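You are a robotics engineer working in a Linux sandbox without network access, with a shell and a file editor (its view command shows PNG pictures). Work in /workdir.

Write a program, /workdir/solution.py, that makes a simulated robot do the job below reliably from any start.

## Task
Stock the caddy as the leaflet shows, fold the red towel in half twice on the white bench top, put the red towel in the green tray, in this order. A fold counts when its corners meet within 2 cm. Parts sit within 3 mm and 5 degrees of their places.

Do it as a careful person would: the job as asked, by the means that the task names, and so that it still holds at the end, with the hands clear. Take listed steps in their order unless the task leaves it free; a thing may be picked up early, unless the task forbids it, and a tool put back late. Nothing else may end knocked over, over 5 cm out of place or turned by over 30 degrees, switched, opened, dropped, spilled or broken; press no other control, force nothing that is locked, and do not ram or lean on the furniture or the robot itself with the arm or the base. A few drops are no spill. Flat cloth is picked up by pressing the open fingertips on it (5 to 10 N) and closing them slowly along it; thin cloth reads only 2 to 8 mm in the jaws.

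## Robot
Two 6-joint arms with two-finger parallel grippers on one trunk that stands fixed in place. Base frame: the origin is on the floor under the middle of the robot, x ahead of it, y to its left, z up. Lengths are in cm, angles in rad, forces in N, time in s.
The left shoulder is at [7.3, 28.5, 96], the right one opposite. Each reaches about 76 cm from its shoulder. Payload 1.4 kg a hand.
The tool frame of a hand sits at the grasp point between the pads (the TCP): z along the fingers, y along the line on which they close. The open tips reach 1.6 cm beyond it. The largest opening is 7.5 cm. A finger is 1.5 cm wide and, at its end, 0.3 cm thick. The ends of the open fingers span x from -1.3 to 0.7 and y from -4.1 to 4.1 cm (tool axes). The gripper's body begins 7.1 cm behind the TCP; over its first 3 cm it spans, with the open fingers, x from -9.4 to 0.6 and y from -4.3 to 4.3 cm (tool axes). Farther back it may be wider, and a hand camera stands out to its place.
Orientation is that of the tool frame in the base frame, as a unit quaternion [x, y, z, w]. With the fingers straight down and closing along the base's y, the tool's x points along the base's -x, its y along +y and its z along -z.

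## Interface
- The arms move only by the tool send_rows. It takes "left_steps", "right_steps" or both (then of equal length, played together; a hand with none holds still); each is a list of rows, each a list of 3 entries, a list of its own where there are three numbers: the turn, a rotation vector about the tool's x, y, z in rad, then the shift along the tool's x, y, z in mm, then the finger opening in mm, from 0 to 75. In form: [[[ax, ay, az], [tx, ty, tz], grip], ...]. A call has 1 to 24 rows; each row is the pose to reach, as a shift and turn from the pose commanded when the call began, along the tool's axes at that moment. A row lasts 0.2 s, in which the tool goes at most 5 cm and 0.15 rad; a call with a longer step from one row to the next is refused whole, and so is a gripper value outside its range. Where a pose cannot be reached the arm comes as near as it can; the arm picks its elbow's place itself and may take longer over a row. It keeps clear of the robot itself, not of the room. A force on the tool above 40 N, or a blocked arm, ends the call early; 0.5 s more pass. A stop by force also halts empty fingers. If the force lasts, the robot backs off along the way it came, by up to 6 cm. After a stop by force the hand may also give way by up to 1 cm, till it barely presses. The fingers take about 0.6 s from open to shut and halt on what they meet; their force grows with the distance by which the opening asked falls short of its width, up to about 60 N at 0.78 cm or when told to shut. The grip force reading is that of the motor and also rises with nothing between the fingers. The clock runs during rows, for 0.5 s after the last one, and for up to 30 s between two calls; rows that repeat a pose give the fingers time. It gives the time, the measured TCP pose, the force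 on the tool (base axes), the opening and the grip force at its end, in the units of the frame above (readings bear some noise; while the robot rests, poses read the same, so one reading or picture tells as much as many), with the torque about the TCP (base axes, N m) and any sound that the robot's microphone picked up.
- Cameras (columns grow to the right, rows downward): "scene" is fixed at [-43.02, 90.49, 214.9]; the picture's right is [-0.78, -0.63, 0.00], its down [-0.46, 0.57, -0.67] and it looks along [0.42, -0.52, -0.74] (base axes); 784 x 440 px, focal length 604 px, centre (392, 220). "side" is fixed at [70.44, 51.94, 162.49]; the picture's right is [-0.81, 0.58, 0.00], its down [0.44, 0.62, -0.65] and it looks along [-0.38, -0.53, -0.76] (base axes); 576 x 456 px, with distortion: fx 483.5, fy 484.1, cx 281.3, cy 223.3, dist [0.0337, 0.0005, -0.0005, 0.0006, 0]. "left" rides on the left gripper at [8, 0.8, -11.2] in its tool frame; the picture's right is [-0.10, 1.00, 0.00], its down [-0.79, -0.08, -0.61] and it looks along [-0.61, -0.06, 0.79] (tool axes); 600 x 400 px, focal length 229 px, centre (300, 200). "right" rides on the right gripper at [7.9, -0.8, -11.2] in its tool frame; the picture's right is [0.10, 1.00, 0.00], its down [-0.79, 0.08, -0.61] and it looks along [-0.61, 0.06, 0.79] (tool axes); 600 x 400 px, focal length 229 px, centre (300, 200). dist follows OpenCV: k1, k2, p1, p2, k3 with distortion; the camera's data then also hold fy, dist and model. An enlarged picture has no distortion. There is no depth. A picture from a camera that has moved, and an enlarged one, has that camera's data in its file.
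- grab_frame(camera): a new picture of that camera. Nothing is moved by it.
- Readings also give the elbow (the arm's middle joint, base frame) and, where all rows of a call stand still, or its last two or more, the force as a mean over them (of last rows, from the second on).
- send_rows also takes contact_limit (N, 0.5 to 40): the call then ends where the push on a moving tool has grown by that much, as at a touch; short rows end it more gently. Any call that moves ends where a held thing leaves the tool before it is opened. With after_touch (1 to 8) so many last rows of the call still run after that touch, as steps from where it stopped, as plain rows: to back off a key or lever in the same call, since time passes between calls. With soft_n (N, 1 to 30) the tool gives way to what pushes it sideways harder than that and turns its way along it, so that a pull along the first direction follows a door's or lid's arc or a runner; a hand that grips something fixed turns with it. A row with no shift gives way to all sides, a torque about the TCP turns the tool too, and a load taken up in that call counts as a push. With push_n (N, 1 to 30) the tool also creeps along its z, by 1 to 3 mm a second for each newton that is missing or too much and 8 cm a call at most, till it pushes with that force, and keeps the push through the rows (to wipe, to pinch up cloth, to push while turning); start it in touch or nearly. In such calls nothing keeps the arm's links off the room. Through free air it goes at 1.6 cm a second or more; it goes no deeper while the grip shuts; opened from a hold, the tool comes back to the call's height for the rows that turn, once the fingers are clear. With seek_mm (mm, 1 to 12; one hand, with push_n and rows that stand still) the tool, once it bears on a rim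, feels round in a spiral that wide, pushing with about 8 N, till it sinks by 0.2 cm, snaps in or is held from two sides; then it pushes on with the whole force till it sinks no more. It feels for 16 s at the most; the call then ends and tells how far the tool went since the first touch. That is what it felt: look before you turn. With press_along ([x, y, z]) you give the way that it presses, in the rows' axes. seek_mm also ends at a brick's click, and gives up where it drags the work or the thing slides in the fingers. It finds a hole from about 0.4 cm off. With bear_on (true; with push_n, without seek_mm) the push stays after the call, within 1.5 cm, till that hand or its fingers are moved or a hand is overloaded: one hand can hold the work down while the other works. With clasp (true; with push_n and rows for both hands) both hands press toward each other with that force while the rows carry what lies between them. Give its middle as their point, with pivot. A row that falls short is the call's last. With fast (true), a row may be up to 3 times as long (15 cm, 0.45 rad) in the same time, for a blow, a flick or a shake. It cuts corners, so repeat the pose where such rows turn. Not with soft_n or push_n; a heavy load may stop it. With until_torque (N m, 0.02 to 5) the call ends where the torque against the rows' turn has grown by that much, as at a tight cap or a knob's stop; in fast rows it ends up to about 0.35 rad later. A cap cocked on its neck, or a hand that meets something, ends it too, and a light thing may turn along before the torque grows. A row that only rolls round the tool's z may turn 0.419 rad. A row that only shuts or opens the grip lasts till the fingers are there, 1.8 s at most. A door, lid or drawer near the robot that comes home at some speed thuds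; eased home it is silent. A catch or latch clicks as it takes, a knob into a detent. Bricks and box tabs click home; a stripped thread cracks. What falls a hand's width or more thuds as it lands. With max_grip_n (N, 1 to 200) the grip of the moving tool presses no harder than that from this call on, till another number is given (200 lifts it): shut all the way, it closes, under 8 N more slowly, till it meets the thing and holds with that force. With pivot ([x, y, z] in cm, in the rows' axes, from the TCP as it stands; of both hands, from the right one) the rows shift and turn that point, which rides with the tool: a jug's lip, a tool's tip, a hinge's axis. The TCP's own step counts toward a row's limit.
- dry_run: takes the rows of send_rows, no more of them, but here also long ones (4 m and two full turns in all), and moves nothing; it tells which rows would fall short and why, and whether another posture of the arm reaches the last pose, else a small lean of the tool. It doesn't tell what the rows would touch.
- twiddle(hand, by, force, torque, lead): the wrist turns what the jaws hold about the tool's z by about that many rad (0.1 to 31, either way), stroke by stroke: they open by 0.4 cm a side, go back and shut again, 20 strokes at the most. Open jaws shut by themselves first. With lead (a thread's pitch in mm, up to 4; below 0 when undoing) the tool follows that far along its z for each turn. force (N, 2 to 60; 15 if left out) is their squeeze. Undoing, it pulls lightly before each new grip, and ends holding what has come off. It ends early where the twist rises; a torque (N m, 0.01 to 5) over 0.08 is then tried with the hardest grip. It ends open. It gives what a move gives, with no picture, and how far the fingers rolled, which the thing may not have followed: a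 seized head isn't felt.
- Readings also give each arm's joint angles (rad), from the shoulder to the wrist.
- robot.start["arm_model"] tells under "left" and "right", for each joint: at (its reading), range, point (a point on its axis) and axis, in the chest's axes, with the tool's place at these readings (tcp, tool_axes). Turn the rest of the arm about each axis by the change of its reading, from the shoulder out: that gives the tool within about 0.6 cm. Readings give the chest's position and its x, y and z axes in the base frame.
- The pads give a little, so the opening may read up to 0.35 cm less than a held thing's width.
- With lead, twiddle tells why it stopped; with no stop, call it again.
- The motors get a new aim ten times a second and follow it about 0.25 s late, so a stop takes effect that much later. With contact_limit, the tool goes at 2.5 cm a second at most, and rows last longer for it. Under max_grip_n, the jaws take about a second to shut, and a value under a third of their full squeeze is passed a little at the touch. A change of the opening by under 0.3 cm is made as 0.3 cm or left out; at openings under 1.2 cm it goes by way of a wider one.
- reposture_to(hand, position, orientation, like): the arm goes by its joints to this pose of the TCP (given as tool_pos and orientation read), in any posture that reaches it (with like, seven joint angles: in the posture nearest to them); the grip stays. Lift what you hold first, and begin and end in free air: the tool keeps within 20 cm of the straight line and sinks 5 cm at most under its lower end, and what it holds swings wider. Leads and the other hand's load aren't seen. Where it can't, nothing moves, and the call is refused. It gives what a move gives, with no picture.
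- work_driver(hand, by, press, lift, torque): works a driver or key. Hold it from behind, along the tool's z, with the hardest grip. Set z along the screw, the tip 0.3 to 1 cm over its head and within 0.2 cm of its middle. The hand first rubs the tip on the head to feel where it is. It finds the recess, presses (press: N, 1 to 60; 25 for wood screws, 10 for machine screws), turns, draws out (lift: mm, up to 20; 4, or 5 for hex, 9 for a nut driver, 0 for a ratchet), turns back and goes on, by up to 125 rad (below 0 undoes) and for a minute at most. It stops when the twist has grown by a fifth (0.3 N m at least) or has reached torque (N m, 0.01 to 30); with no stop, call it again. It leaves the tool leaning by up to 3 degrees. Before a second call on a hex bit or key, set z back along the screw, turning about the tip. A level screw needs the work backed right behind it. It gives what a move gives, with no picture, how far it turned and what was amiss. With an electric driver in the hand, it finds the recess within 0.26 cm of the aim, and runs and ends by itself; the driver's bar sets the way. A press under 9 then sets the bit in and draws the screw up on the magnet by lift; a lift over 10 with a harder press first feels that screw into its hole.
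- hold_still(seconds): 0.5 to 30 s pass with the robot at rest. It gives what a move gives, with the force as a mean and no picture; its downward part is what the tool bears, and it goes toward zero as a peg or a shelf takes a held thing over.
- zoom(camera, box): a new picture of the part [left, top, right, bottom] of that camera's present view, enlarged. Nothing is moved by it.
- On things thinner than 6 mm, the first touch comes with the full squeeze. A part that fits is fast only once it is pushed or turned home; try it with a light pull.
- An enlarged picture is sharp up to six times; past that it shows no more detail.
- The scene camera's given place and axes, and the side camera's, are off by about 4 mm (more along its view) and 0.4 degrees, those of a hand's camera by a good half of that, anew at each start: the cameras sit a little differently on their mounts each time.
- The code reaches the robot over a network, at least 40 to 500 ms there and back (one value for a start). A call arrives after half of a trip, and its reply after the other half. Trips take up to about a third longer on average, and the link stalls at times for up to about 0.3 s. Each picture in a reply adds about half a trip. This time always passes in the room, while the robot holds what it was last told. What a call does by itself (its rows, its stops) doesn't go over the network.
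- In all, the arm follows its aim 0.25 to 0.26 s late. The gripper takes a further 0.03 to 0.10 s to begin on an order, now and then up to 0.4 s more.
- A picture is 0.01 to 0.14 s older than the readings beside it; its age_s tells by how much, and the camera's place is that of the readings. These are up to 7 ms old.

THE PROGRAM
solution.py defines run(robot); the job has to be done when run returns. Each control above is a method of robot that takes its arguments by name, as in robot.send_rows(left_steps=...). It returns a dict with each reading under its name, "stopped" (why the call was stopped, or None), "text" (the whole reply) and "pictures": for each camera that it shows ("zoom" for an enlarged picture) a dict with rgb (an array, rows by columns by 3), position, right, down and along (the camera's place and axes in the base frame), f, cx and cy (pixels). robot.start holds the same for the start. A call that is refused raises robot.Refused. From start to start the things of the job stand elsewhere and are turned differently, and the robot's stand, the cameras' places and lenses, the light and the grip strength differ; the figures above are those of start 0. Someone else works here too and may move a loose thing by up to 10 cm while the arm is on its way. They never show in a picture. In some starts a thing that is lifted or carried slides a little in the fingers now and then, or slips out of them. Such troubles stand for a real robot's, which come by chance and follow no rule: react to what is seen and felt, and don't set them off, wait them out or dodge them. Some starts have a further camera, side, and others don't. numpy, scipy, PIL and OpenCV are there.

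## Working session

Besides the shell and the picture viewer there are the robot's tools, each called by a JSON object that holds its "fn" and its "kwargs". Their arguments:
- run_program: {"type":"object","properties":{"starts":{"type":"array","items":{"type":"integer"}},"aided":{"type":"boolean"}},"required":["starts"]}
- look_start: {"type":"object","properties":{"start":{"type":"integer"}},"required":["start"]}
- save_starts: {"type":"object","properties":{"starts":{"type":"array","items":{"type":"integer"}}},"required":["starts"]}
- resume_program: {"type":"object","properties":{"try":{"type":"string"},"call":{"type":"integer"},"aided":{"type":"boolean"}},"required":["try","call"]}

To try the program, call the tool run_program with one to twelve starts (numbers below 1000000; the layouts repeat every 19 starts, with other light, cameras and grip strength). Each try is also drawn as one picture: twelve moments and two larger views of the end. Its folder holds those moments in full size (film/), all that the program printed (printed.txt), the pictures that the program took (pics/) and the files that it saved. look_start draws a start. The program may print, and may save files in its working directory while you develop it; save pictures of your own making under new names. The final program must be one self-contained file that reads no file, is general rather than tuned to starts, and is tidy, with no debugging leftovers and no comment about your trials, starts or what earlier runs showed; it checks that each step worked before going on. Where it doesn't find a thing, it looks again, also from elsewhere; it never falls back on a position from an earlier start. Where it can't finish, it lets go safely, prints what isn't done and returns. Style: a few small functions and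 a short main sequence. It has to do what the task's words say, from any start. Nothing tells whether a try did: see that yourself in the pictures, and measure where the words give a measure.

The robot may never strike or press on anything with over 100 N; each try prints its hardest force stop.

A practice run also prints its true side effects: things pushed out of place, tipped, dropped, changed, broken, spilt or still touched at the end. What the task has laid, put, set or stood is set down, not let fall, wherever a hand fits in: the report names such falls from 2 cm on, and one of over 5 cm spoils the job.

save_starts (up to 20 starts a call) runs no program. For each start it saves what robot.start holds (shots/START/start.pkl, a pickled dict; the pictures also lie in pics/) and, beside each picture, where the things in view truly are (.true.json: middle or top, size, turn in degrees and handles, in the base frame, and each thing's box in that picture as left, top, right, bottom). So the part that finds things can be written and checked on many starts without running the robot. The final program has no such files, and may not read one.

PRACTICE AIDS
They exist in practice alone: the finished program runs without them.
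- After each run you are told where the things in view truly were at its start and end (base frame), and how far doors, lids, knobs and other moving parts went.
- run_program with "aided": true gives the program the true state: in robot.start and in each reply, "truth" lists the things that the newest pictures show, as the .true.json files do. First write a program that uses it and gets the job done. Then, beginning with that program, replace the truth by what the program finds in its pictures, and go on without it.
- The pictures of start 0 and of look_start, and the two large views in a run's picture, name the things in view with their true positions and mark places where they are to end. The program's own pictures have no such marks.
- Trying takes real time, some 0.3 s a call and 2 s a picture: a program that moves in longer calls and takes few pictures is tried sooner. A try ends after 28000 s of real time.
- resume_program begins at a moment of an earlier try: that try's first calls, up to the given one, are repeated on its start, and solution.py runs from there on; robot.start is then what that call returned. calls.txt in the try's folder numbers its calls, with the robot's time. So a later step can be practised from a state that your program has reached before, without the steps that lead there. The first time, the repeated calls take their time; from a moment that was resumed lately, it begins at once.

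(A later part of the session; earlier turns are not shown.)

View /workdir/v/a.png

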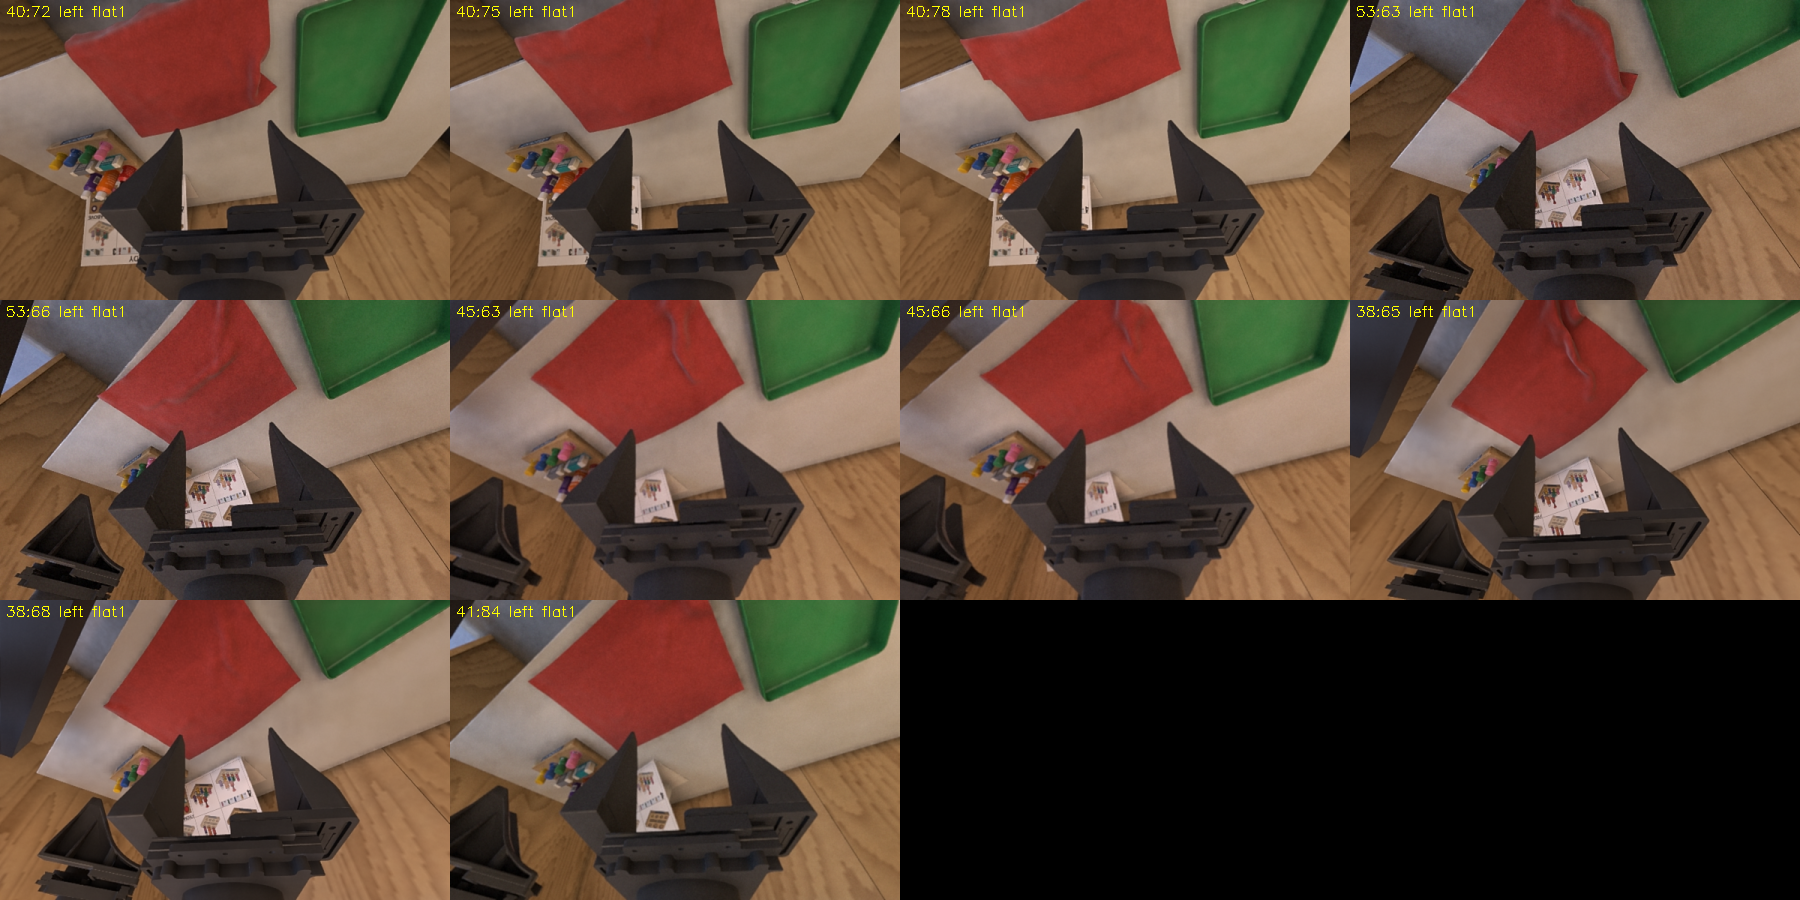

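```bash
cd /workdir && ls && wc -l src/*.py dev/*.py && cat dev/build.sh && cat src/a_geometry.py src/b_vision.py
```

```text
__pycache__
dev
pics
runs
shots
solution.py
src
start0
v
   159 src/a_geometry.py
   214 src/b_vision.py
   179 src/c_rig.py
   178 src/d_items.py
   114 src/e_survey.py
    54 src/f_plan.py
   234 src/g_stock.py
   113 src/i_cloth.py
    36 dev/cols.py
    41 dev/e1.py
    24 dev/e2.py
   160 dev/e3.py
   121 dev/e4.py
   104 dev/e5.py
   116 dev/e6.py
    31 dev/e6d.py
   105 dev/e7.py
   107 dev/e8.py
    60 dev/fit0.py
    32 dev/fit1.py
    12 dev/fr.py
    21 dev/hand.py
    39 dev/kin0.py
    22 dev/lib.py
    56 dev/mock.py
    22 dev/prof.py
    21 dev/prof2.py
    25 dev/prof3.py
    35 dev/prof4.py
     7 dev/q1.py
    13 dev/q2.py
     7 dev/q3.py
    16 dev/q4.py
    20 dev/q5.py
     8 dev/q6.py
    26 dev/q7.py
     7 dev/q8.py
     8 dev/q9.py
    17 dev/s1.py
    45 dev/s2.py
    36 dev/s3.py
    14 dev/show.py
  1249 dev/sol_e5.py
  1294 dev/sol_e6.py
  1403 dev/sol_e7.py
     9 dev/t1.py
    17 dev/t2.py
    13 dev/t3.py
    17 dev/t4.py
    22 dev/t5.py
    20 dev/t6.py
     6 dev/t7.py
    14 dev/t8.py
     8 dev/tab.py
    27 dev/util.py
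    24 dev/vw.py
    11 dev/wall.py
    51 dev/wr.py
    55 dev/x0.py
    26 dev/xlog.py
  6925 total
#!/bin/bash
# build.sh [extra dev files...]
cd /workdir; cat src/[a-y]_*.py "$@" > solution.py; python3 -m py_compile solution.py && wc -l solution.py
"""Stock the caddy as the leaflet shows, fold the red towel twice and lay it in the green tray.

Lengths are in cm, in the base frame. A pose is a 4x4 matrix.
"""
import cv2
import numpy as np
from numpy.linalg import inv, norm
from scipy import ndimage, optimize
from scipy.spatial.transform import Rotation

BENCH = 74.0
UP = np.array([0.0, 0.0, 1.0])
SIDE = {"left": 1, "right": -1}


class Failed(Exception):
    """A step could not be done."""


# ---------------------------------------------------------------- geometry

def pose(place=(0, 0, 0), turn=(0, 0, 0)):
    """A pose from a place and a rotation vector or matrix."""
    T = np.eye(4)
    T[:3, 3] = place
    T[:3, :3] = turn if np.ndim(turn) == 2 else cv2.Rodrigues(np.array(turn, float))[0]
    return T


def twist(T):
    """The rotation vector and the shift of a pose."""
    return np.r_[Rotation.from_matrix(T[:3, :3]).as_rotvec(), T[:3, 3]]


def nudged(T, step):
    return T @ pose(step[3:], step[:3])


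def shifted(T, by):
    return pose(by) @ T


def turned(T, turn, pivot):
    """The pose turned about a point by a rotation vector in base axes."""
    return pose(pivot, turn) @ shifted(T, np.negative(pivot))


def raised(T, z):
    return shifted(T, UP * (z - T[2, 3]))


def angle_between(A, B):
    return np.degrees(norm(twist(inv(A) @ B)[:3]))


def apart(A, B, lever=12):
    """How far two poses are from each other, a turn counting as the way that the end of a lever goes."""
    return norm(twist(inv(A) @ B) * np.repeat([lever, 1], 3))


def apply(T, points):
    return np.asarray(points, float) @ T[:3, :3].T + T[:3, 3]


def unit(v):
    return v / (norm(v, axis=-1, keepdims=True) + 1e-9)


def heading(v):
    return np.degrees(np.arctan2(v[1], v[0]))


def ray(angle):
    return np.stack([np.cos(np.radians(angle)), np.sin(np.radians(angle))], -1)


def standing(xy, yaw=0.0, z=BENCH):
    return pose([xy[0], xy[1], z], UP * np.radians(yaw))


def tool(place, yaw=0.0, tilt=0.0, lean=0.0):
    """A tool pose: fingers down, camera looking along yaw, tips swung forward by tilt and sideways by lean."""
    R = Rotation.from_euler("ZYX", [yaw, -tilt, lean], degrees=True).as_matrix()
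    return pose(place, R @ np.diag([-1.0, 1.0, -1.0]))


def grid(*axes):
    return np.stack(np.meshgrid(*axes, indexing="ij"), -1)


# ---------------------------------------------------------------- arm model

SHOULDER, UPPER, FORE, WRIST, TCP = 2.0, 26.4, (24.5, 6.0), 7.4, (4.4, 0.0, 16.63)
JOINT_LOW = np.array([-2.5, -1.45, 0.6, -1.48, 0.15, -1.97])
JOINT_HIGH = np.array([2.5, 2.0, 2.8, 1.48, 3.0, 1.97])
FOOT = {hand: pose((6, 30 * side, 96)) for hand, side in SIDE.items()}


def forward(q):
    """The tool's pose from the arm's foot, for joints swing, shoulder, elbow, pitch, side and roll."""
    T = pose(turn=(0, 0, q[0])) @ pose((SHOULDER, 0, 0), (0, q[1], 0))
    T = T @ pose((0, 0, UPPER), (0, q[2] - np.pi / 2, 0)) @ pose((FORE[0], 0, FORE[1]), (0, q[3], 0))
    T = T @ pose((WRIST, 0, 0), (0, 0, q[4] - np.pi / 2)) @ pose(turn=(0, np.pi / 2, 0))
    return T @ pose(turn=(0, 0, q[5])) @ pose(TCP)


def inverse(T):
    """The joints for a tool pose from the arm's foot; beyond its reach the elbow is straight."""
    x, z = T[:3, 0], T[:3, 2]
    wrist = apply(T, np.negative(TCP))
    swing = np.arctan2(wrist[1], wrist[0])
    out = np.array([np.cos(swing), np.sin(swing), 0])
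    pitch = np.arctan2(-z[2], z @ out)
    side = np.arcsin(np.clip(z[1] * out[0] - z[0] * out[1], -1, 1))
    far = np.hypot(*wrist[:2]) - SHOULDER - WRIST * np.cos(pitch)
    high = wrist[2] + WRIST * np.sin(pitch)
    fore = np.hypot(*FORE)
    bend = np.arccos(np.clip((far ** 2 + high ** 2 - UPPER ** 2 - fore ** 2) / (2 * UPPER * fore), -1, 1))
    shoulder = np.arctan2(far, high) - np.arctan2(fore * np.sin(bend), UPPER + fore * np.cos(bend))
    elbow = bend + np.arctan2(FORE[1], FORE[0])
    under = -np.sin(pitch) * out - np.cos(pitch) * UP
    roll = np.arctan2(np.linalg.det([x, z, under]), x @ under)
    return np.array([swing, shoulder, elbow, pitch - shoulder - elbow + np.pi / 2, np.pi / 2 + side, roll])


def joints(hand, T):
    return inverse(inv(FOOT[hand]) @ T)


def reachable(hand, T, slack=0.0):
    q = joints(hand, T)
    return bool((q > JOINT_LOW - slack).all() and (q < JOINT_HIGH + slack).all())


def within_reach(hand, T, most=70, pivot=None, slacks=(0.0, 0.08)):
    """The pose with the fingers swung away from the arm's foot, or toward it, just far enough to reach it."""
    axis = np.cross(unit((T[:3, 3] - FOOT[hand][:3, 3]) * [1, 1, 0]), UP)
    for slack in slacks:
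        for angle in np.radians(sorted(np.arange(-(most // 3) * 1.5, most + 1, 1.5), key=abs)):
            swung = turned(T, angle * axis, T[:3, 3] if pivot is None else pivot)
            if reachable(hand, swung, slack):
                return swung
    raise Failed(f"{T[:3, 3].round()} is out of the {hand} hand's reach")


def finger_points(opening, side):
    z = np.arange(1.6, -6.3, -0.65)
    front = np.interp(-z, [-1.6, 3.1, 4.9], [-0.7, -4.6, -9.2])
    thick = np.interp(-z, [-1.6, 6.2], [0.35, 2.9])
    return np.array([(x, side * (opening / 2 + t), at) for at, f, full in zip(z, front, thick)
                     for x in np.linspace(f, 0.6, int(2.6 - f / 1.2)) for t in (0, full)])


def hand_points(hand, opening):
    """Points over the fingers, the palm and the camera, in the tool's frame."""
    palm = grid(np.linspace(-9.4, 0.6, 9), np.linspace(-4.3, 4.3, 9), [-6.2, -9.5]).reshape(-1, 3)
    camera = grid([6.3, 8, 9.7], np.array([-1.4, 0, 1.4]) + 0.8 * SIDE[hand], [-9.5, -11.2, -12.9]).reshape(-1, 3)
    stalk = grid(np.arange(1, 7), [0], [-11.5]).reshape(-1, 3)
    return np.concatenate([finger_points(opening, -1), finger_points(opening, 1), palm, camera, stalk])


# ---------------------------------------------------------------- pictures

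# Colours as (red over green, blue over yellow), in logarithms against the bench top, with their spread.
COLOURS = {"horn": (1.05, -0.65, 0.2), "lotion": (0.62, -1.1, 0.16), "spray": (0.3, 0.55, 0.2),
           "teal": (-0.7, 0.45, 0.17), "grey": (-0.09, 0.2, 0.09), "pink": (0.48, 0.04, 0.12),
           "green": (-0.55, -0.08, 0.18), "blue": (-0.4, 0.7, 0.17), "yellow": (0.17, -1.15, 0.16),
           "towel": (0.55, -0.25, 0.22), "tray": (-0.45, -0.08, 0.18)}


def camera_pose(picture):
    axes = np.stack([picture["right"], picture["down"], picture["along"]], 1)
    return pose(picture["position"], Rotation.from_matrix(axes).as_matrix())


class View:
    """A picture with its camera's pose."""

    def __init__(self, camera, picture, T, white):
        self.camera, self.rgb = camera, picture["rgb"].astype(np.float32)
        self.read, self.T, self.f = camera_pose(picture), T, picture["f"]
        self.centre = np.array([picture["cx"], picture["cy"]])
        self.size = np.array(self.rgb.shape[1::-1])
        self.white = self.bench_colour() if white is None else white
        r, g, b = np.log((cv2.GaussianBlur(self.rgb, (0, 0), 0.7) + 15) / (self.white + 15)).transpose(2, 0, 1).astype(np.float32)
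        self.hue, self.light = np.dstack([r - g, b - (r + g) / 2]), (r + g + b) / 3
        self.tones = np.dstack([self.hue, self.light])
        self.maps, self.free = {}, np.ones(self.light.shape, np.uint8)

    def bench_colour(self):
        uv = self.project(grid(np.arange(36, 70), np.arange(-55, 56), [BENCH])[:, :, 0])
        seen = self.sample(self.rgb, uv).reshape(-1, 3)
        pale = seen[(seen.min(1) > 0.6 * seen.max(1)) & (seen.mean(1) > 70)]
        return np.median(pale if len(pale) > 20 else self.rgb.reshape(-1, 3), 0)

    def project(self, points):
        p = apply(inv(self.T), points)
        return self.centre + self.f * p[..., :2] / np.maximum(p[..., 2:], 0.5)

    def rays(self, uv):
        d = (np.asarray(uv) - self.centre) / self.f
        return np.concatenate([d, np.ones_like(d[..., :1])], -1) @ self.T[:3, :3].T

    def on_level(self, uv, z):
        d = self.rays(uv)
        return self.T[:3, 3] + d * (z - self.T[2, 3]) / np.minimum(d[..., 2:], -0.01)

    def inside(self, uv, margin=2):
        return ((uv > margin) & (uv < self.size - margin)).all(-1)

    def hide(self, points):
        """Mark the part of the picture that a convex thing covers."""
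        cv2.fillConvexPoly(self.free, cv2.convexHull(np.clip(self.project(points), -2e4, 2e4).astype(np.int32)), 0)

    def hide_hand(self, from_camera, opening):
        palm = grid([-9.4, 1.2], [-4.6, 4.6], [-6.0, -13.0]).reshape(-1, 3)
        for part in (finger_points(opening, -1), finger_points(opening, 1), palm):
            self.hide(apply(self.T @ from_camera, part))

    def clear(self, uv):
        u, v = np.moveaxis(np.clip(uv, 0, self.size - 1).astype(int), -1, 0)
        return self.inside(uv) & (self.free[v, u] > 0)

    @staticmethod
    def sample(image, uv):
        return cv2.remap(image, np.clip(uv - 0.5, -9e3, 9e3).astype(np.float32), None, cv2.INTER_LINEAR)

    def like(self, colour):
        """For each pixel, how much it looks like the colour, from 0 to 1."""
        if colour == "pale" and colour not in self.maps:
            self.maps[colour] = np.clip(2.2 - norm(self.hue, axis=2) / 0.2, 0, 1) * np.clip(self.light * 4 + 3, 0, 1)
        if colour not in self.maps:
            *hue, spread = COLOURS[colour]
            u = unit(np.array(hue))
            along, across = self.hue @ u / norm(hue), self.hue @ [-u[1], u[0]]
            alike = np.clip((along - 0.3) / 0.4, 0, 1) * np.exp(-0.5 * (across / spread) ** 2)
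            if colour == "grey":
                alike *= np.clip(3.2 - along, 0, 1) * np.clip((self.light + 1.15) / 0.2, 0, 1)
            self.maps[colour] = alike.astype(np.float32)
        return self.maps[colour]


def find_edges(view, colour, uv, normal, reach):
    """Along each normal, the distance in pixels to where the colour ends, and how plain that edge is."""
    steps = np.arange(-np.ceil(reach) - 4, np.ceil(reach) + 4.1, 0.5)
    line = uv[:, None] + normal[:, None] * steps[:, None]
    aside = normal[:, None, ::-1] * [1, -1]
    rgb = sum(view.sample(view.rgb, line + k * aside) for k in (-1, 0, 1)) / (3 * view.white.mean())
    sharp = norm(ndimage.gaussian_filter1d(rgb, 1.6, 1, order=1), axis=2)
    if colour:
        fall = -ndimage.gaussian_filter1d(view.sample(view.like(colour), line), 4, 1, order=1)
        score = np.clip(fall * 14, 0, 1) * sharp
    else:
        score = sharp
    k = (score * np.exp(-0.5 * (steps / reach) ** 2))[:, 8:-8].argmax(1) + 8
    rows = np.arange(len(uv))
    a, b, c = (sharp[rows, k + i] for i in (-1, 0, 1))
    fine = np.clip((a - c) / np.minimum(2 * (a - 2 * b + c), -1e-6), -1.5, 1.5)
    plain = np.clip(score[rows, k] / 0.012 - 0.3, 0, 1) * view.inside(line[:, 0]) * view.inside(line[:, -1])
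    return steps[k] + fine / 2, plain


def fit_outline(view, outline, T0, prior, reach, guess=None):
    """Refine a thing's pose T0 from its edges, which lie within reach of where the guess puts them.

    outline(eye) gives (colour, points, outward normals) in the thing's frame; prior is the covariance
    of a twist in that frame. Returns the twist, its covariance and the share of the edges that fit.
    """
    x = np.zeros(6) if guess is None else twist(inv(T0) @ guess)
    known = inv(prior + 1e-10 * np.eye(6))
    scale = view.f / norm(view.T[:3, 3] - T0[:3, 3])
    blur = max(0.6, view.f / 700)
    for width in np.geomspace(max(reach * scale, 3), 2.5 * blur, 6):
        T = nudged(T0, x)
        points, found, normals, weights = [], [], [], []
        for colour, P, N in outline(apply(inv(T), view.T[:3, 3])):
            uv = view.project(apply(T, P[:, 0]))
            if not view.inside(uv).any():
                continue
            normal = unit(view.project(apply(T, P[:, 1])) - uv)[:, ::-1] * [1, -1]
            normal *= np.sign(((view.project(apply(T, P[:, 0] + 0.02 * N)) - uv) * normal).sum(1, keepdims=True))
            off, plain = find_edges(view, colour, uv, normal, width)
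            keep = view.inside(uv, 6) & view.clear(uv + 3 * normal) & view.clear(uv - 3 * normal)
            points.append(P[keep, 0])
            found.append((uv + normal * off[:, None])[keep])
            normals.append(normal[keep])
            weights.append(plain[keep])
        if sum(map(len, points)) < 10:
            return x * 0, prior, 0.0
        points, found, normals, weights = map(np.concatenate, (points, found, normals, weights))

        def miss(x):
            return ((view.project(apply(nudged(T0, x), points)) - found) * normals).sum(1)

        J = np.stack([(miss(x + d) - miss(x)) / 1e-4 for d in 1e-4 * np.eye(6)], 1)
        noise = max(blur, width / 3) ** 2 * max(1, len(points) / 40)
        for _ in range(5):
            r = miss(x)
            w = weights / (1 + (r / (0.35 * width)) ** 2) ** 2 / noise
            information = J.T @ (J * w[:, None]) + known
            x = x - np.linalg.solve(information, J.T @ (w * r) + known @ x)
    return x, inv(information), float(np.mean(weights * (abs(miss(x)) < 2 * blur)))


# ---------------------------------------------------------------- the caddy

# Pockets in the leaflet's order: place in the caddy's frame (on its top, x toward the back row) and radius.
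POCKETS = {"spray": (6.2, -7.0, 1.85), "lotion": (6.2, 0.0, 2.35), "horn": (6.2, 7.0, 2.1),
           "grey": (0.0, -5.0, None), "teal": (0.0, 5.0, None),
           "yellow": (-5.8, -8.1, 1.4), "blue": (-5.8, -2.7, 1.4), "green": (-5.8, 2.7, 1.4), "pink": (-5.8, 8.1, 1.4)}
CADDY, SLOT, RIM, POCKET_DEPTH, WOOD = (9.5, 11.0, 3.0), (1.2, 4.2), 0.4, 2.2, (0.17, -0.35)


def rim(name, out):
    """Points round a pocket, that far out from its edge, and their outward normals."""
    x, y, radius = POCKETS[name]
    if radius:
        N = np.c_[ray(np.arange(0, 360, 12)), np.zeros(30)]
        return [x, y, 0] + N * (radius + out), N
    long = [(s * (SLOT[0] + out), t, 0, s, 0, 0) for s in (-1, 1) for t in np.linspace(-3.9, 3.9, 12)]
    short = [(t, s * (SLOT[1] + out), 0, 0, s, 0) for s in (-1, 1) for t in np.linspace(-0.9, 0.9, 5)]
    both = np.array(long + short)
    return [x, y, 0] + both[:, :3], both[:, 3:]


def segments(points, along):
    """Short pieces of an edge: each point with a second one a little farther along the edge."""
    return np.stack([points, points + 0.02 * np.asarray(along)], 1)


def rims_outline(names):
    parts = []
    for name in names:
        (inner, N), (outer, _) = rim(name, 0), rim(name, RIM)
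        along = np.cross(np.r_[N, N], UP)
        parts.append((name, segments(np.r_[inner, outer], along), np.r_[-N, N]))
    return lambda eye: parts


def caddy_template(filled, yaw, cell):
    """The caddy from above, in hue and lightness, with a strip of bench round it."""
    axis = np.arange(-12.5, 12.51, cell)
    p = grid(axis, axis) @ standing((0, 0), yaw)[:2, :2]
    image = np.zeros((len(axis), len(axis), 3), np.float32)
    image[(abs(p) < CADDY[:2]).all(-1)] = (*WOOD, -0.2)
    for name, (x, y, radius) in POCKETS.items():
        out = norm(p - (x, y), axis=-1) - radius if radius else (abs(p - (x, y)) - SLOT).max(-1)
        image[out < RIM] = (*COLOURS[name][:2], -0.5)
        if name not in filled:
            image[out < 0] = (*WOOD, -0.8)
    return image


def search_caddy(view, filled, near, span, yaws):
    """The caddy's pose where it fits the picture best, and how well it does."""
    cell = 0.25

    def detail(image):
        return cv2.GaussianBlur(image, (0, 0), 0.3 / cell) - 0.8 * cv2.GaussianBlur(image, (0, 0), 1.5 / cell)

    axis = np.arange(-span - 12.5, span + 12.51, cell)
    plane = grid(near[0] + axis, near[1] + axis, [BENCH + CADDY[2]])[:, :, 0]
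    uv = view.project(plane)
    seen = detail(view.sample(view.tones, uv)) * view.clear(uv)[..., None]
    seen = (np.tanh(seen * 3) + 0.01 * np.sin(plane * 9)).astype(np.float32)
    best = -1.0, None
    for yaw in yaws:
        template = np.tanh(detail(caddy_template(filled, yaw, cell)) * 3)
        score = cv2.matchTemplate(seen, template, cv2.TM_CCOEFF_NORMED)
        i, j = np.add(np.unravel_index(score.argmax(), score.shape), len(template) // 2)
        if score.max() > best[0]:
            best = float(score.max()), standing(plane[i, j], yaw, BENCH + CADDY[2])
    return best[::-1]
```

```bash
cd /workdir && cat src/c_rig.py src/d_items.py
```

```text
# ---------------------------------------------------------------- the robot

# What the pictures have to show: each arm's joint offsets, foot and camera mount; the fixed cameras' places;
# the play that differs from one picture to the next; and the caddy's place and turn.
SPREAD = {"left": [0.015, 0.015, 0.015, 0.04, 0.03, 0.05] + [0.008] * 3 + [0.4] * 3 + [0.004] * 3 + [0.2] * 3,
          "scene": [0.007] * 3 + [0.4, 0.4, 0.8], "play": [0.003] * 3 + [0.07] * 3, "caddy": [5.0, 5.0, 10.0]}
SPREAD.update(right=SPREAD["left"], side=SPREAD["scene"])
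ENDS = np.cumsum([len(v) for v in SPREAD.values()])
PART = {name: slice(end - len(SPREAD[name]), end) for name, end in zip(SPREAD, ENDS)}


class Calibration:
    """A Kalman filter for the gap between the readings and the truth, fed with pictures of the caddy."""

    def __init__(self, mounts):
        self.mounts = mounts
        self.errors = np.zeros(ENDS[-1])
        self.doubt = np.diag(np.concatenate(list(SPREAD.values())) ** 2)

    def reset(self, part, value=0.0):
        self.errors[PART[part]] = value
        self.doubt[PART[part]] = self.doubt[:, PART[part]] = 0
        self.doubt[PART[part], PART[part]] = np.diag(np.square(SPREAD[part]))

    def true_tool(self, hand, read, errors=None):
        e = (self.errors if errors is None else errors)[PART[hand]]
        q = joints(hand, read)
        return nudged(FOOT[hand], e[6:12]) @ forward(q + e[:6]) @ inv(FOOT[hand] @ forward(q)) @ read

    def read_tool(self, hand, true):
        read = true
        for _ in range(3):
            read = read @ inv(self.true_tool(hand, read)) @ true
        return read

    def camera(self, name, read, errors=None):
        e = self.errors if errors is None else errors
        if name in SIDE:
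            read = self.true_tool(name, read @ inv(self.mounts[name]), e) @ self.mounts[name]
        return nudged(read, e[PART[name]][-6:] + e[PART["play"]])

    def caddy(self, errors=None):
        x, y, yaw = (self.errors if errors is None else errors)[PART["caddy"]]
        return standing((x, y), yaw, BENCH + CADDY[2])

    def learn(self, view, guess=None, nudge=0.0):
        """Fit the pockets' rims, which may have been nudged, and learn from it. Returns the share of edges that fit."""
        def seen(errors):
            return inv(self.camera(view.camera, view.read, errors)) @ self.caddy(errors)

        self.reset("play")
        self.doubt[PART["caddy"], PART["caddy"]] += np.diag(np.square([nudge, nudge, 3 * nudge]))
        view.T, before = self.camera(view.camera, view.read), seen(self.errors)
        H = np.stack([twist(inv(before) @ seen(self.errors + d)) / 1e-4 for d in 1e-4 * np.eye(ENDS[-1])], 1)
        prior = H @ self.doubt @ H.T
        x, left, share = fit_outline(view, rims_outline(POCKETS), self.caddy(), prior, 0.45, guess)
        if share > 0.3:
            gain = self.doubt @ H.T @ inv(prior)
            self.errors += gain @ x
            self.doubt -= gain @ (prior - left) @ gain.T
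            view.T = self.caddy() @ inv(nudged(before, x))
            self.reset("play")
        return share


class Rig(Calibration):
    """The robot, moved and read in true poses."""

    def __init__(self, robot):
        self.robot, self.now, self.lenses = robot, robot.start, robot.start["pictures"]
        super().__init__({hand: inv(self.read(hand)) @ camera_pose(self.lenses[hand]) for hand in SIDE})
        self.opening = {hand: 7.5 for hand in SIDE}
        self.whites = {}

    def read(self, hand):
        return pose(self.now[hand + "_tool_pos"], Rotation.from_quat(self.now[hand + "_orientation"]).as_matrix())

    def at(self, hand):
        return self.true_tool(hand, self.read(hand))

    def width(self, hand):
        return self.now[hand + "_width"]

    def send(self, paths, openings=None, **options):
        """Play each hand's poses, the first being where it is. Returns why it stopped, if it did.

        Rows count from the last command, so whatever the arm hangs behind that is made up for on the way.
        """
        rows = {}
        for hand, path in paths.items():
            grips = [self.opening[hand]] * len(path) if openings is None else openings
            rows[hand + "_steps"] = [row(twist(inv(path[0]) @ T), grip) for T, grip in zip(path[1:], grips)]
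            self.opening[hand] = grips[-1]
        self.now = self.robot.send_rows(**rows, **options)
        return self.now["stopped"]

    def route(self, goals, speed, by_joints):
        """Each hand's poses row by row, and for each row how many of the goals are behind it."""
        paths, passed = {hand: [self.read(hand)] for hand in goals}, [0]
        for k, targets in enumerate(zip(*goals.values())):
            legs = {hand: leg(hand, paths[hand][-1], self.read_tool(hand, T), by_joints) for hand, T in zip(goals, targets)}
            steps = np.array([twist(inv(at(t)) @ at(t + 0.1)) for at in legs.values() for t in np.arange(10) / 10])
            count = int(10 * max(norm(steps[:, :3], axis=1).max() / 0.13, norm(steps[:, 3:], axis=1).max() * 5 / speed))
            for hand, at in legs.items():
                paths[hand] += [at(t) for t in np.linspace(0, 1, count + 2)[1:]]
            passed += [k] * count + [k + 1]
        return {hand: path[:25] for hand, path in paths.items()}, passed[:25]

    def move(self, goals, speed=18.0, by_joints=False):
        """Take the hands through their true poses together, in straight lines or joint by joint. Returns what stopped them."""
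        for _ in range(20):
            paths, passed = self.route(goals, speed, by_joints)
            stopped = self.send(paths)
            misses = np.max([[apart(self.read(hand), T) for T in path] for hand, path in paths.items()], 0)
            if stopped and "left the tool" not in stopped:
                return stopped
            if not stopped and misses[-1] > 4:
                break
            goals = {hand: poses[passed[misses.argmin() if stopped else -1]:] for hand, poses in goals.items()}
            if not any(goals.values()):
                return None
        return "the way is blocked"

    def would_meet(self, goals):
        """Whether the arms would be in each other's way at these true poses."""
        steps = {hand: twist(inv(self.read(hand)) @ self.read_tool(hand, T)) for hand, T in goals.items()}
        rows = {hand + "_steps": [row(step, self.opening[hand])] for hand, step in steps.items()}
        return "other arm" in self.robot.dry_run(**rows)["text"]

    def grip(self, hands, openings, **options):
        return self.send({hand: [np.eye(4)] * (len(openings) + 1) for hand in hands}, openings, **options)

    def picture(self, camera, points):
        lens = self.lenses[camera]
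        size = np.array(lens["rgb"].shape[1::-1])
        if points is None and camera in SIDE:
            return self.robot.grab_frame(camera=camera)["pictures"][camera]
        box = [0, 0, *(size - 1)]
        if points is not None:
            read = self.read(camera) @ self.mounts[camera] if camera in SIDE else camera_pose(lens)
            p = apply(inv(self.camera(camera, read)), points).reshape(-1, 3)
            uv = np.clip([lens["cx"], lens["cy"]] + lens["f"] * p[:, :2] / np.maximum(p[:, 2:], 0.5), 0, size)
            half = size / 2 * np.clip((np.ptp(uv, axis=0) / size).max() * 1.1, 0.2, 0.99)
            middle = np.clip((uv.min(0) + uv.max(0)) / 2, half + 0.5, size - half - 0.5)
            box = [*(middle - half), *(middle + half)]
        return self.robot.zoom(camera=camera, box=[float(v) for v in box])["pictures"]["zoom"]

    def look(self, camera, points=None):
        """A picture from a camera that is at rest, enlarged round the points if any are given."""
        if camera in SIDE and joints(camera, self.read(camera))[2] < 0.9:
            self.now = self.robot.hold_still(seconds=2)
        for _ in range(4):
            picture = self.picture(camera, points)
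            if camera not in SIDE or apart(self.read(camera) @ self.mounts[camera], camera_pose(picture), 25) < 0.2:
                break
            self.now = self.robot.hold_still(seconds=1)
        return self.view(camera, picture)

    def view(self, camera, picture):
        view = View(camera, picture, self.camera(camera, camera_pose(picture)), self.whites.get(camera))
        self.whites[camera] = view.white
        if camera in SIDE:
            view.hide_hand(inv(self.mounts[camera]), self.width(camera))
        return view


def row(step, opening):
    return [step[:3].tolist(), (10 * step[3:]).tolist(), 10 * float(opening)]


def leg(hand, start, end, by_joints):
    """The way from one pose to another, as a function of its share done."""
    if not by_joints:
        step = twist(inv(start) @ end)
        return lambda t: nudged(start, t * step)
    a, b = joints(hand, start), joints(hand, end)
    return lambda t: FOOT[hand] @ forward(a + t * (b - a))


# ---------------------------------------------------------------- the things to stock

# Round things as cylinders from the label up, each (radius, bottom, top, coloured, rounding of the top edge).
# A wax block as half its thickness, half its length and its height.
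ZINC = [(1.3, 1.35, 3.5, True, 0), (1.27, 4.7, 7.1, True, 0.2)]
STACKS = {"spray": [(1.75, 1.95, 7.4, True, 0), (1.085, 8.74, 10.9, False, 0.24)],
          "lotion": [(2.25, 2.44, 8.6, True, 0), (1.28, 10.22, 12.0, False, 0.24)],
          "horn": [(2.0, 1.74, 6.3, True, 0), (0.76, 7.6, 9.1, False, 0), (1.78, 12.48, 12.5, True, 0.02)],
          "yellow": ZINC, "blue": ZINC, "green": ZINC, "pink": ZINC}
WAX, WAX_BAND, WAX_ROUND = (1.11, 4.1, 5.5), 2.37, 0.42
GRIP_HEIGHT = {"spray": 6.6, "lotion": 7.7, "horn": 6.1, "grey": 4.9, "teal": 4.9,
               "yellow": 6.0, "blue": 6.0, "green": 6.0, "pink": 6.0}


def thickness(name):
    return 2 * (STACKS[name][0][0] if name in STACKS else WAX[0])


def height(name):
    return STACKS[name][-1][2] if name in STACKS else WAX[2]


def gap(points, T, half, radius, top):
    """How far points are from an upright box with rounded edges."""
    p = apply(inv(T), points)
    flat = abs(p[..., :2]) - half
    both = np.stack([norm(np.maximum(flat, 0), axis=-1) + np.minimum(flat.max(-1), 0) - radius, p[..., 2] - top], -1)
    return norm(np.maximum(both, 0), axis=-1) + np.minimum(both.max(-1), 0)


def solids(name, T):
    if name in STACKS:
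        return [(T, (0, 0), radius, min(top + 0.9, height(name))) for radius, _, top, *_ in STACKS[name]]
    return [(T, WAX[:2], 0, WAX[2])]


def round_outline(name, eye):
    """The edges of a round thing that are seen from a place in its frame."""
    parts = []
    for radius, bottom, top, coloured, rounding in STACKS[name]:
        colour, flank = name if coloured else None, np.degrees(np.arccos(min(radius / norm(eye[:2]), 1)))
        levels = np.linspace(bottom, top - rounding, 8 if parts else 16)
        N = np.repeat(np.c_[ray(heading(eye) + np.array([-flank, flank])), [0, 0]], len(levels), 0)
        sides = colour, segments(radius * N + np.tile(levels, 2)[:, None] * UP, UP), N
        N = np.c_[ray(heading(eye) + np.linspace(-0.85, 0.85, 20) * flank), np.zeros(20)]
        hem = None if parts else name, segments(radius * N + bottom * UP, np.cross(N, UP)), np.tile(-UP, (20, 1))
        parts += [hem] if top - bottom < 1 else [sides] if parts and coloured else [sides, hem]
    N = np.c_[ray(heading(eye) + np.linspace(110, 250, 20)), np.zeros(20)]
    core = (radius - rounding) * N + (top - rounding) * UP
    return parts + [(colour, *rounded_edge(core, np.cross(N, UP), N + UP, rounding, eye))]


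def rounded_edge(core, along, outward, rounding, eye):
    """The outline of an edge that is rounded about a line of points, and its normals."""
    N = unit(np.cross(along, core - eye))
    N *= np.sign((N * outward).sum(-1, keepdims=True))
    return segments(core + rounding * N, along), N


def wax_outline(name, eye):
    """The same for a wax block: its outline, and the borders of its band on the faces in sight."""
    axes, centre = np.eye(3), UP * WAX[2] / 2
    half = np.array(WAX) - centre
    faces = [(k, s) for k in range(3) for s in (-1, 1)]
    seen = [(k, s) for k, s in faces if s * (eye - centre)[k] > half[k] - WAX_ROUND]
    parts = []
    for k, s in seen:
        for j, t in [(j, t) for j, t in faces if j != k and (j, t) not in seen]:
            i, outward = 3 - j - k, s * axes[k] + t * axes[j]
            run = np.linspace(-1, 1, int(5 * half[i]) + 2) * (half[i] - WAX_ROUND)
            core = centre + (half - WAX_ROUND) * outward + run[:, None] * axes[i]
            P, N = rounded_edge(core, axes[i], outward, WAX_ROUND, eye)
            banded = abs(core[:, 1]) < WAX_BAND
            parts += [(colour, P[which], N[which]) for colour, which in ((name, banded), (None, ~banded)) if which.any()]
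        for t in (-1, 1) if k != 1 and s * (eye - centre)[k] > half[k] + 2 else ():
            run = np.linspace(-1, 1, 10)[:, None] * (half[2 - k] - WAX_ROUND) * axes[2 - k]
            border = centre + s * half * axes[k] + t * WAX_BAND * axes[1] + run
            parts.append((name, segments(border, axes[2 - k]), np.tile(t * axes[1], (10, 1))))
    return parts


def item_outline(name, T=np.eye(4)):
    """The outline of a thing that has the pose T in the frame to be fitted."""
    def outline(eye):
        parts = (round_outline if name in STACKS else wax_outline)(name, apply(inv(T), eye))
        return [(colour, apply(T, P), N @ T[:3, :3].T) for colour, P, N in parts]
    return outline


def hull(name, T, margin=0.0, bottom=0.0):
    """Points round a thing, from some height up."""
    if name not in STACKS:
        x, y = np.add(WAX[:2], margin)
        return apply(T, grid([-x, x], [-y, y], [bottom, WAX[2] + margin]).reshape(-1, 3))
    rings = [(STACKS[name][0][0], bottom)] + [(radius, min(top + 0.9, height(name))) for radius, _, top, *_ in STACKS[name]]
    return apply(T, [(*(radius + margin) * d, z) for radius, z in rings for d in ray(np.arange(0, 360, 20))])


def round_evidence(view, name, feet, yaw):
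    """How much a round thing seems to stand at each place, and how much of it is in sight there."""
    radius, bottom, top, *_ = STACKS[name][0]
    top = height(name) if STACKS[name] is ZINC else top
    toward = unit((view.T[:3, 3] - feet) * [1, 1, 0])
    aside = np.cross(UP, toward)

    def look(spots):
        uv = view.project(np.stack([feet + a * toward + b * aside + z * UP for a, b, z in spots], 1))
        return view.sample(view.like(name), uv).mean(1), view.clear(uv).mean(1)

    levels = np.linspace(bottom + 0.5, top - 0.3, 5)
    inner, seen = look([(a * radius, b * radius, z) for a, b in ((1, 0), (0.5, 0.7), (0.5, -0.7)) for z in levels])
    flanks, _ = look([(0, b * (radius + 0.7), z) for b in (-1, 1) for z in levels])
    ends, _ = look([(radius + 0.5, 0, 0), (-STACKS[name][-1][0] - 0.5, 0, height(name) + 0.5)])
    return inner - 0.8 * flanks - 0.4 * ends, seen


def wax_evidence(view, name, feet, yaw):
    """The same for a wax block: a coloured band between two pale ends."""
    R = standing((0, 0), yaw)[:3, :3]
    face = np.sign((view.T[:3, 3] - feet) @ R[:, 0])[:, None] * R[:, 0]

    def look(image, ys):
        spots = [feet + face * x + y * R[:, 1] + z * UP for y in ys for x, z in ((-0.5, 5.5), (0.5, 5.5), (1.1, 4.7))]
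        uv = view.project(np.stack(spots, 1))
        return view.sample(image, uv).mean(1), view.clear(uv).mean(1)

    band, seen = look(view.like(name), (-1.6, 0, 1.6))
    dark, _ = look(view.light, (-1.6, 0, 1.6))
    pale = np.minimum(*[look(view.like("pale"), (s * 2.9, s * 3.5))[0] for s in (-1, 1)])
    light = np.minimum(*[look(view.light, (s * 2.9, s * 3.5))[0] for s in (-1, 1)])
    return np.sqrt(band) * pale * np.clip((light - dark) / 0.45, 0, 1), seen


def candidates(views, name, places, count):
    """The poses among the places, well apart, at which the views show most of a thing's colours."""
    feet = np.c_[places, np.full(len(places), BENCH)]
    middle = feet + UP * 5
    feet = feet[sum(view.sample(view.like(name), view.project(middle[:, None]))[:, 0] for view in views) > 0.15]
    if not len(feet):
        return []
    yaws, scores = [0] if name in STACKS else range(0, 180, 10), []
    for yaw in yaws:
        found = np.array([(round_evidence if name in STACKS else wax_evidence)(view, name, feet, yaw) for view in views])
        weight = np.clip(found[:, 1] * 2.5 - 1.5, 0, 1)
        scores.append((found[:, 0] * weight).sum(0) / (weight.sum(0) + 0.5))
    scores, poses = np.array(scores), []
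    while len(poses) < count and scores.max() > 0.1:
        k, i = np.unravel_index(scores.argmax(), scores.shape)
        poses.append(standing(feet[i], yaws[k]))
        scores[:, norm(feet - feet[i], axis=1) < 1.6] = 0
    return poses


def fit_standing(view, name, T):
    """Fit a thing that stands near a pose. Returns its pose and the share of its edges that fit."""
    spread = [0.006, 0.006, 0 if name in STACKS else 0.15, 1.0, 1.0, 0.15]
    x, _, share = fit_outline(view, item_outline(name), T, np.diag(np.square(spread)), 0.7)
    F = nudged(T, x)
    middle = apply(F, UP * GRIP_HEIGHT[name])
    return standing(middle, heading(F[:, 0])), share


def in_sight(view, name, T):
    return view.clear(view.project(hull(name, T))).mean() > 0.75


def search_item(views, name, places, count=3):
    """The pose among the places at which a thing's edges fit the views best, and how well they do."""
    best = 0.0, None
    for T in candidates(views, name, places, count):
        fits = [fit_standing(view, name, T) for view in views if in_sight(view, name, T)]
        for F, _ in fits:
            alike = [(G, share) for G, share in fits if norm(G[:2, 3] - F[:2, 3]) < 0.8]
            score = sum(share for _, share in alike) / (0.5 + 0.5 * len(fits))
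            best = max(best, (score, max(alike, key=lambda fit: fit[1])[0]), key=lambda option: option[0])
    return best[::-1]
```

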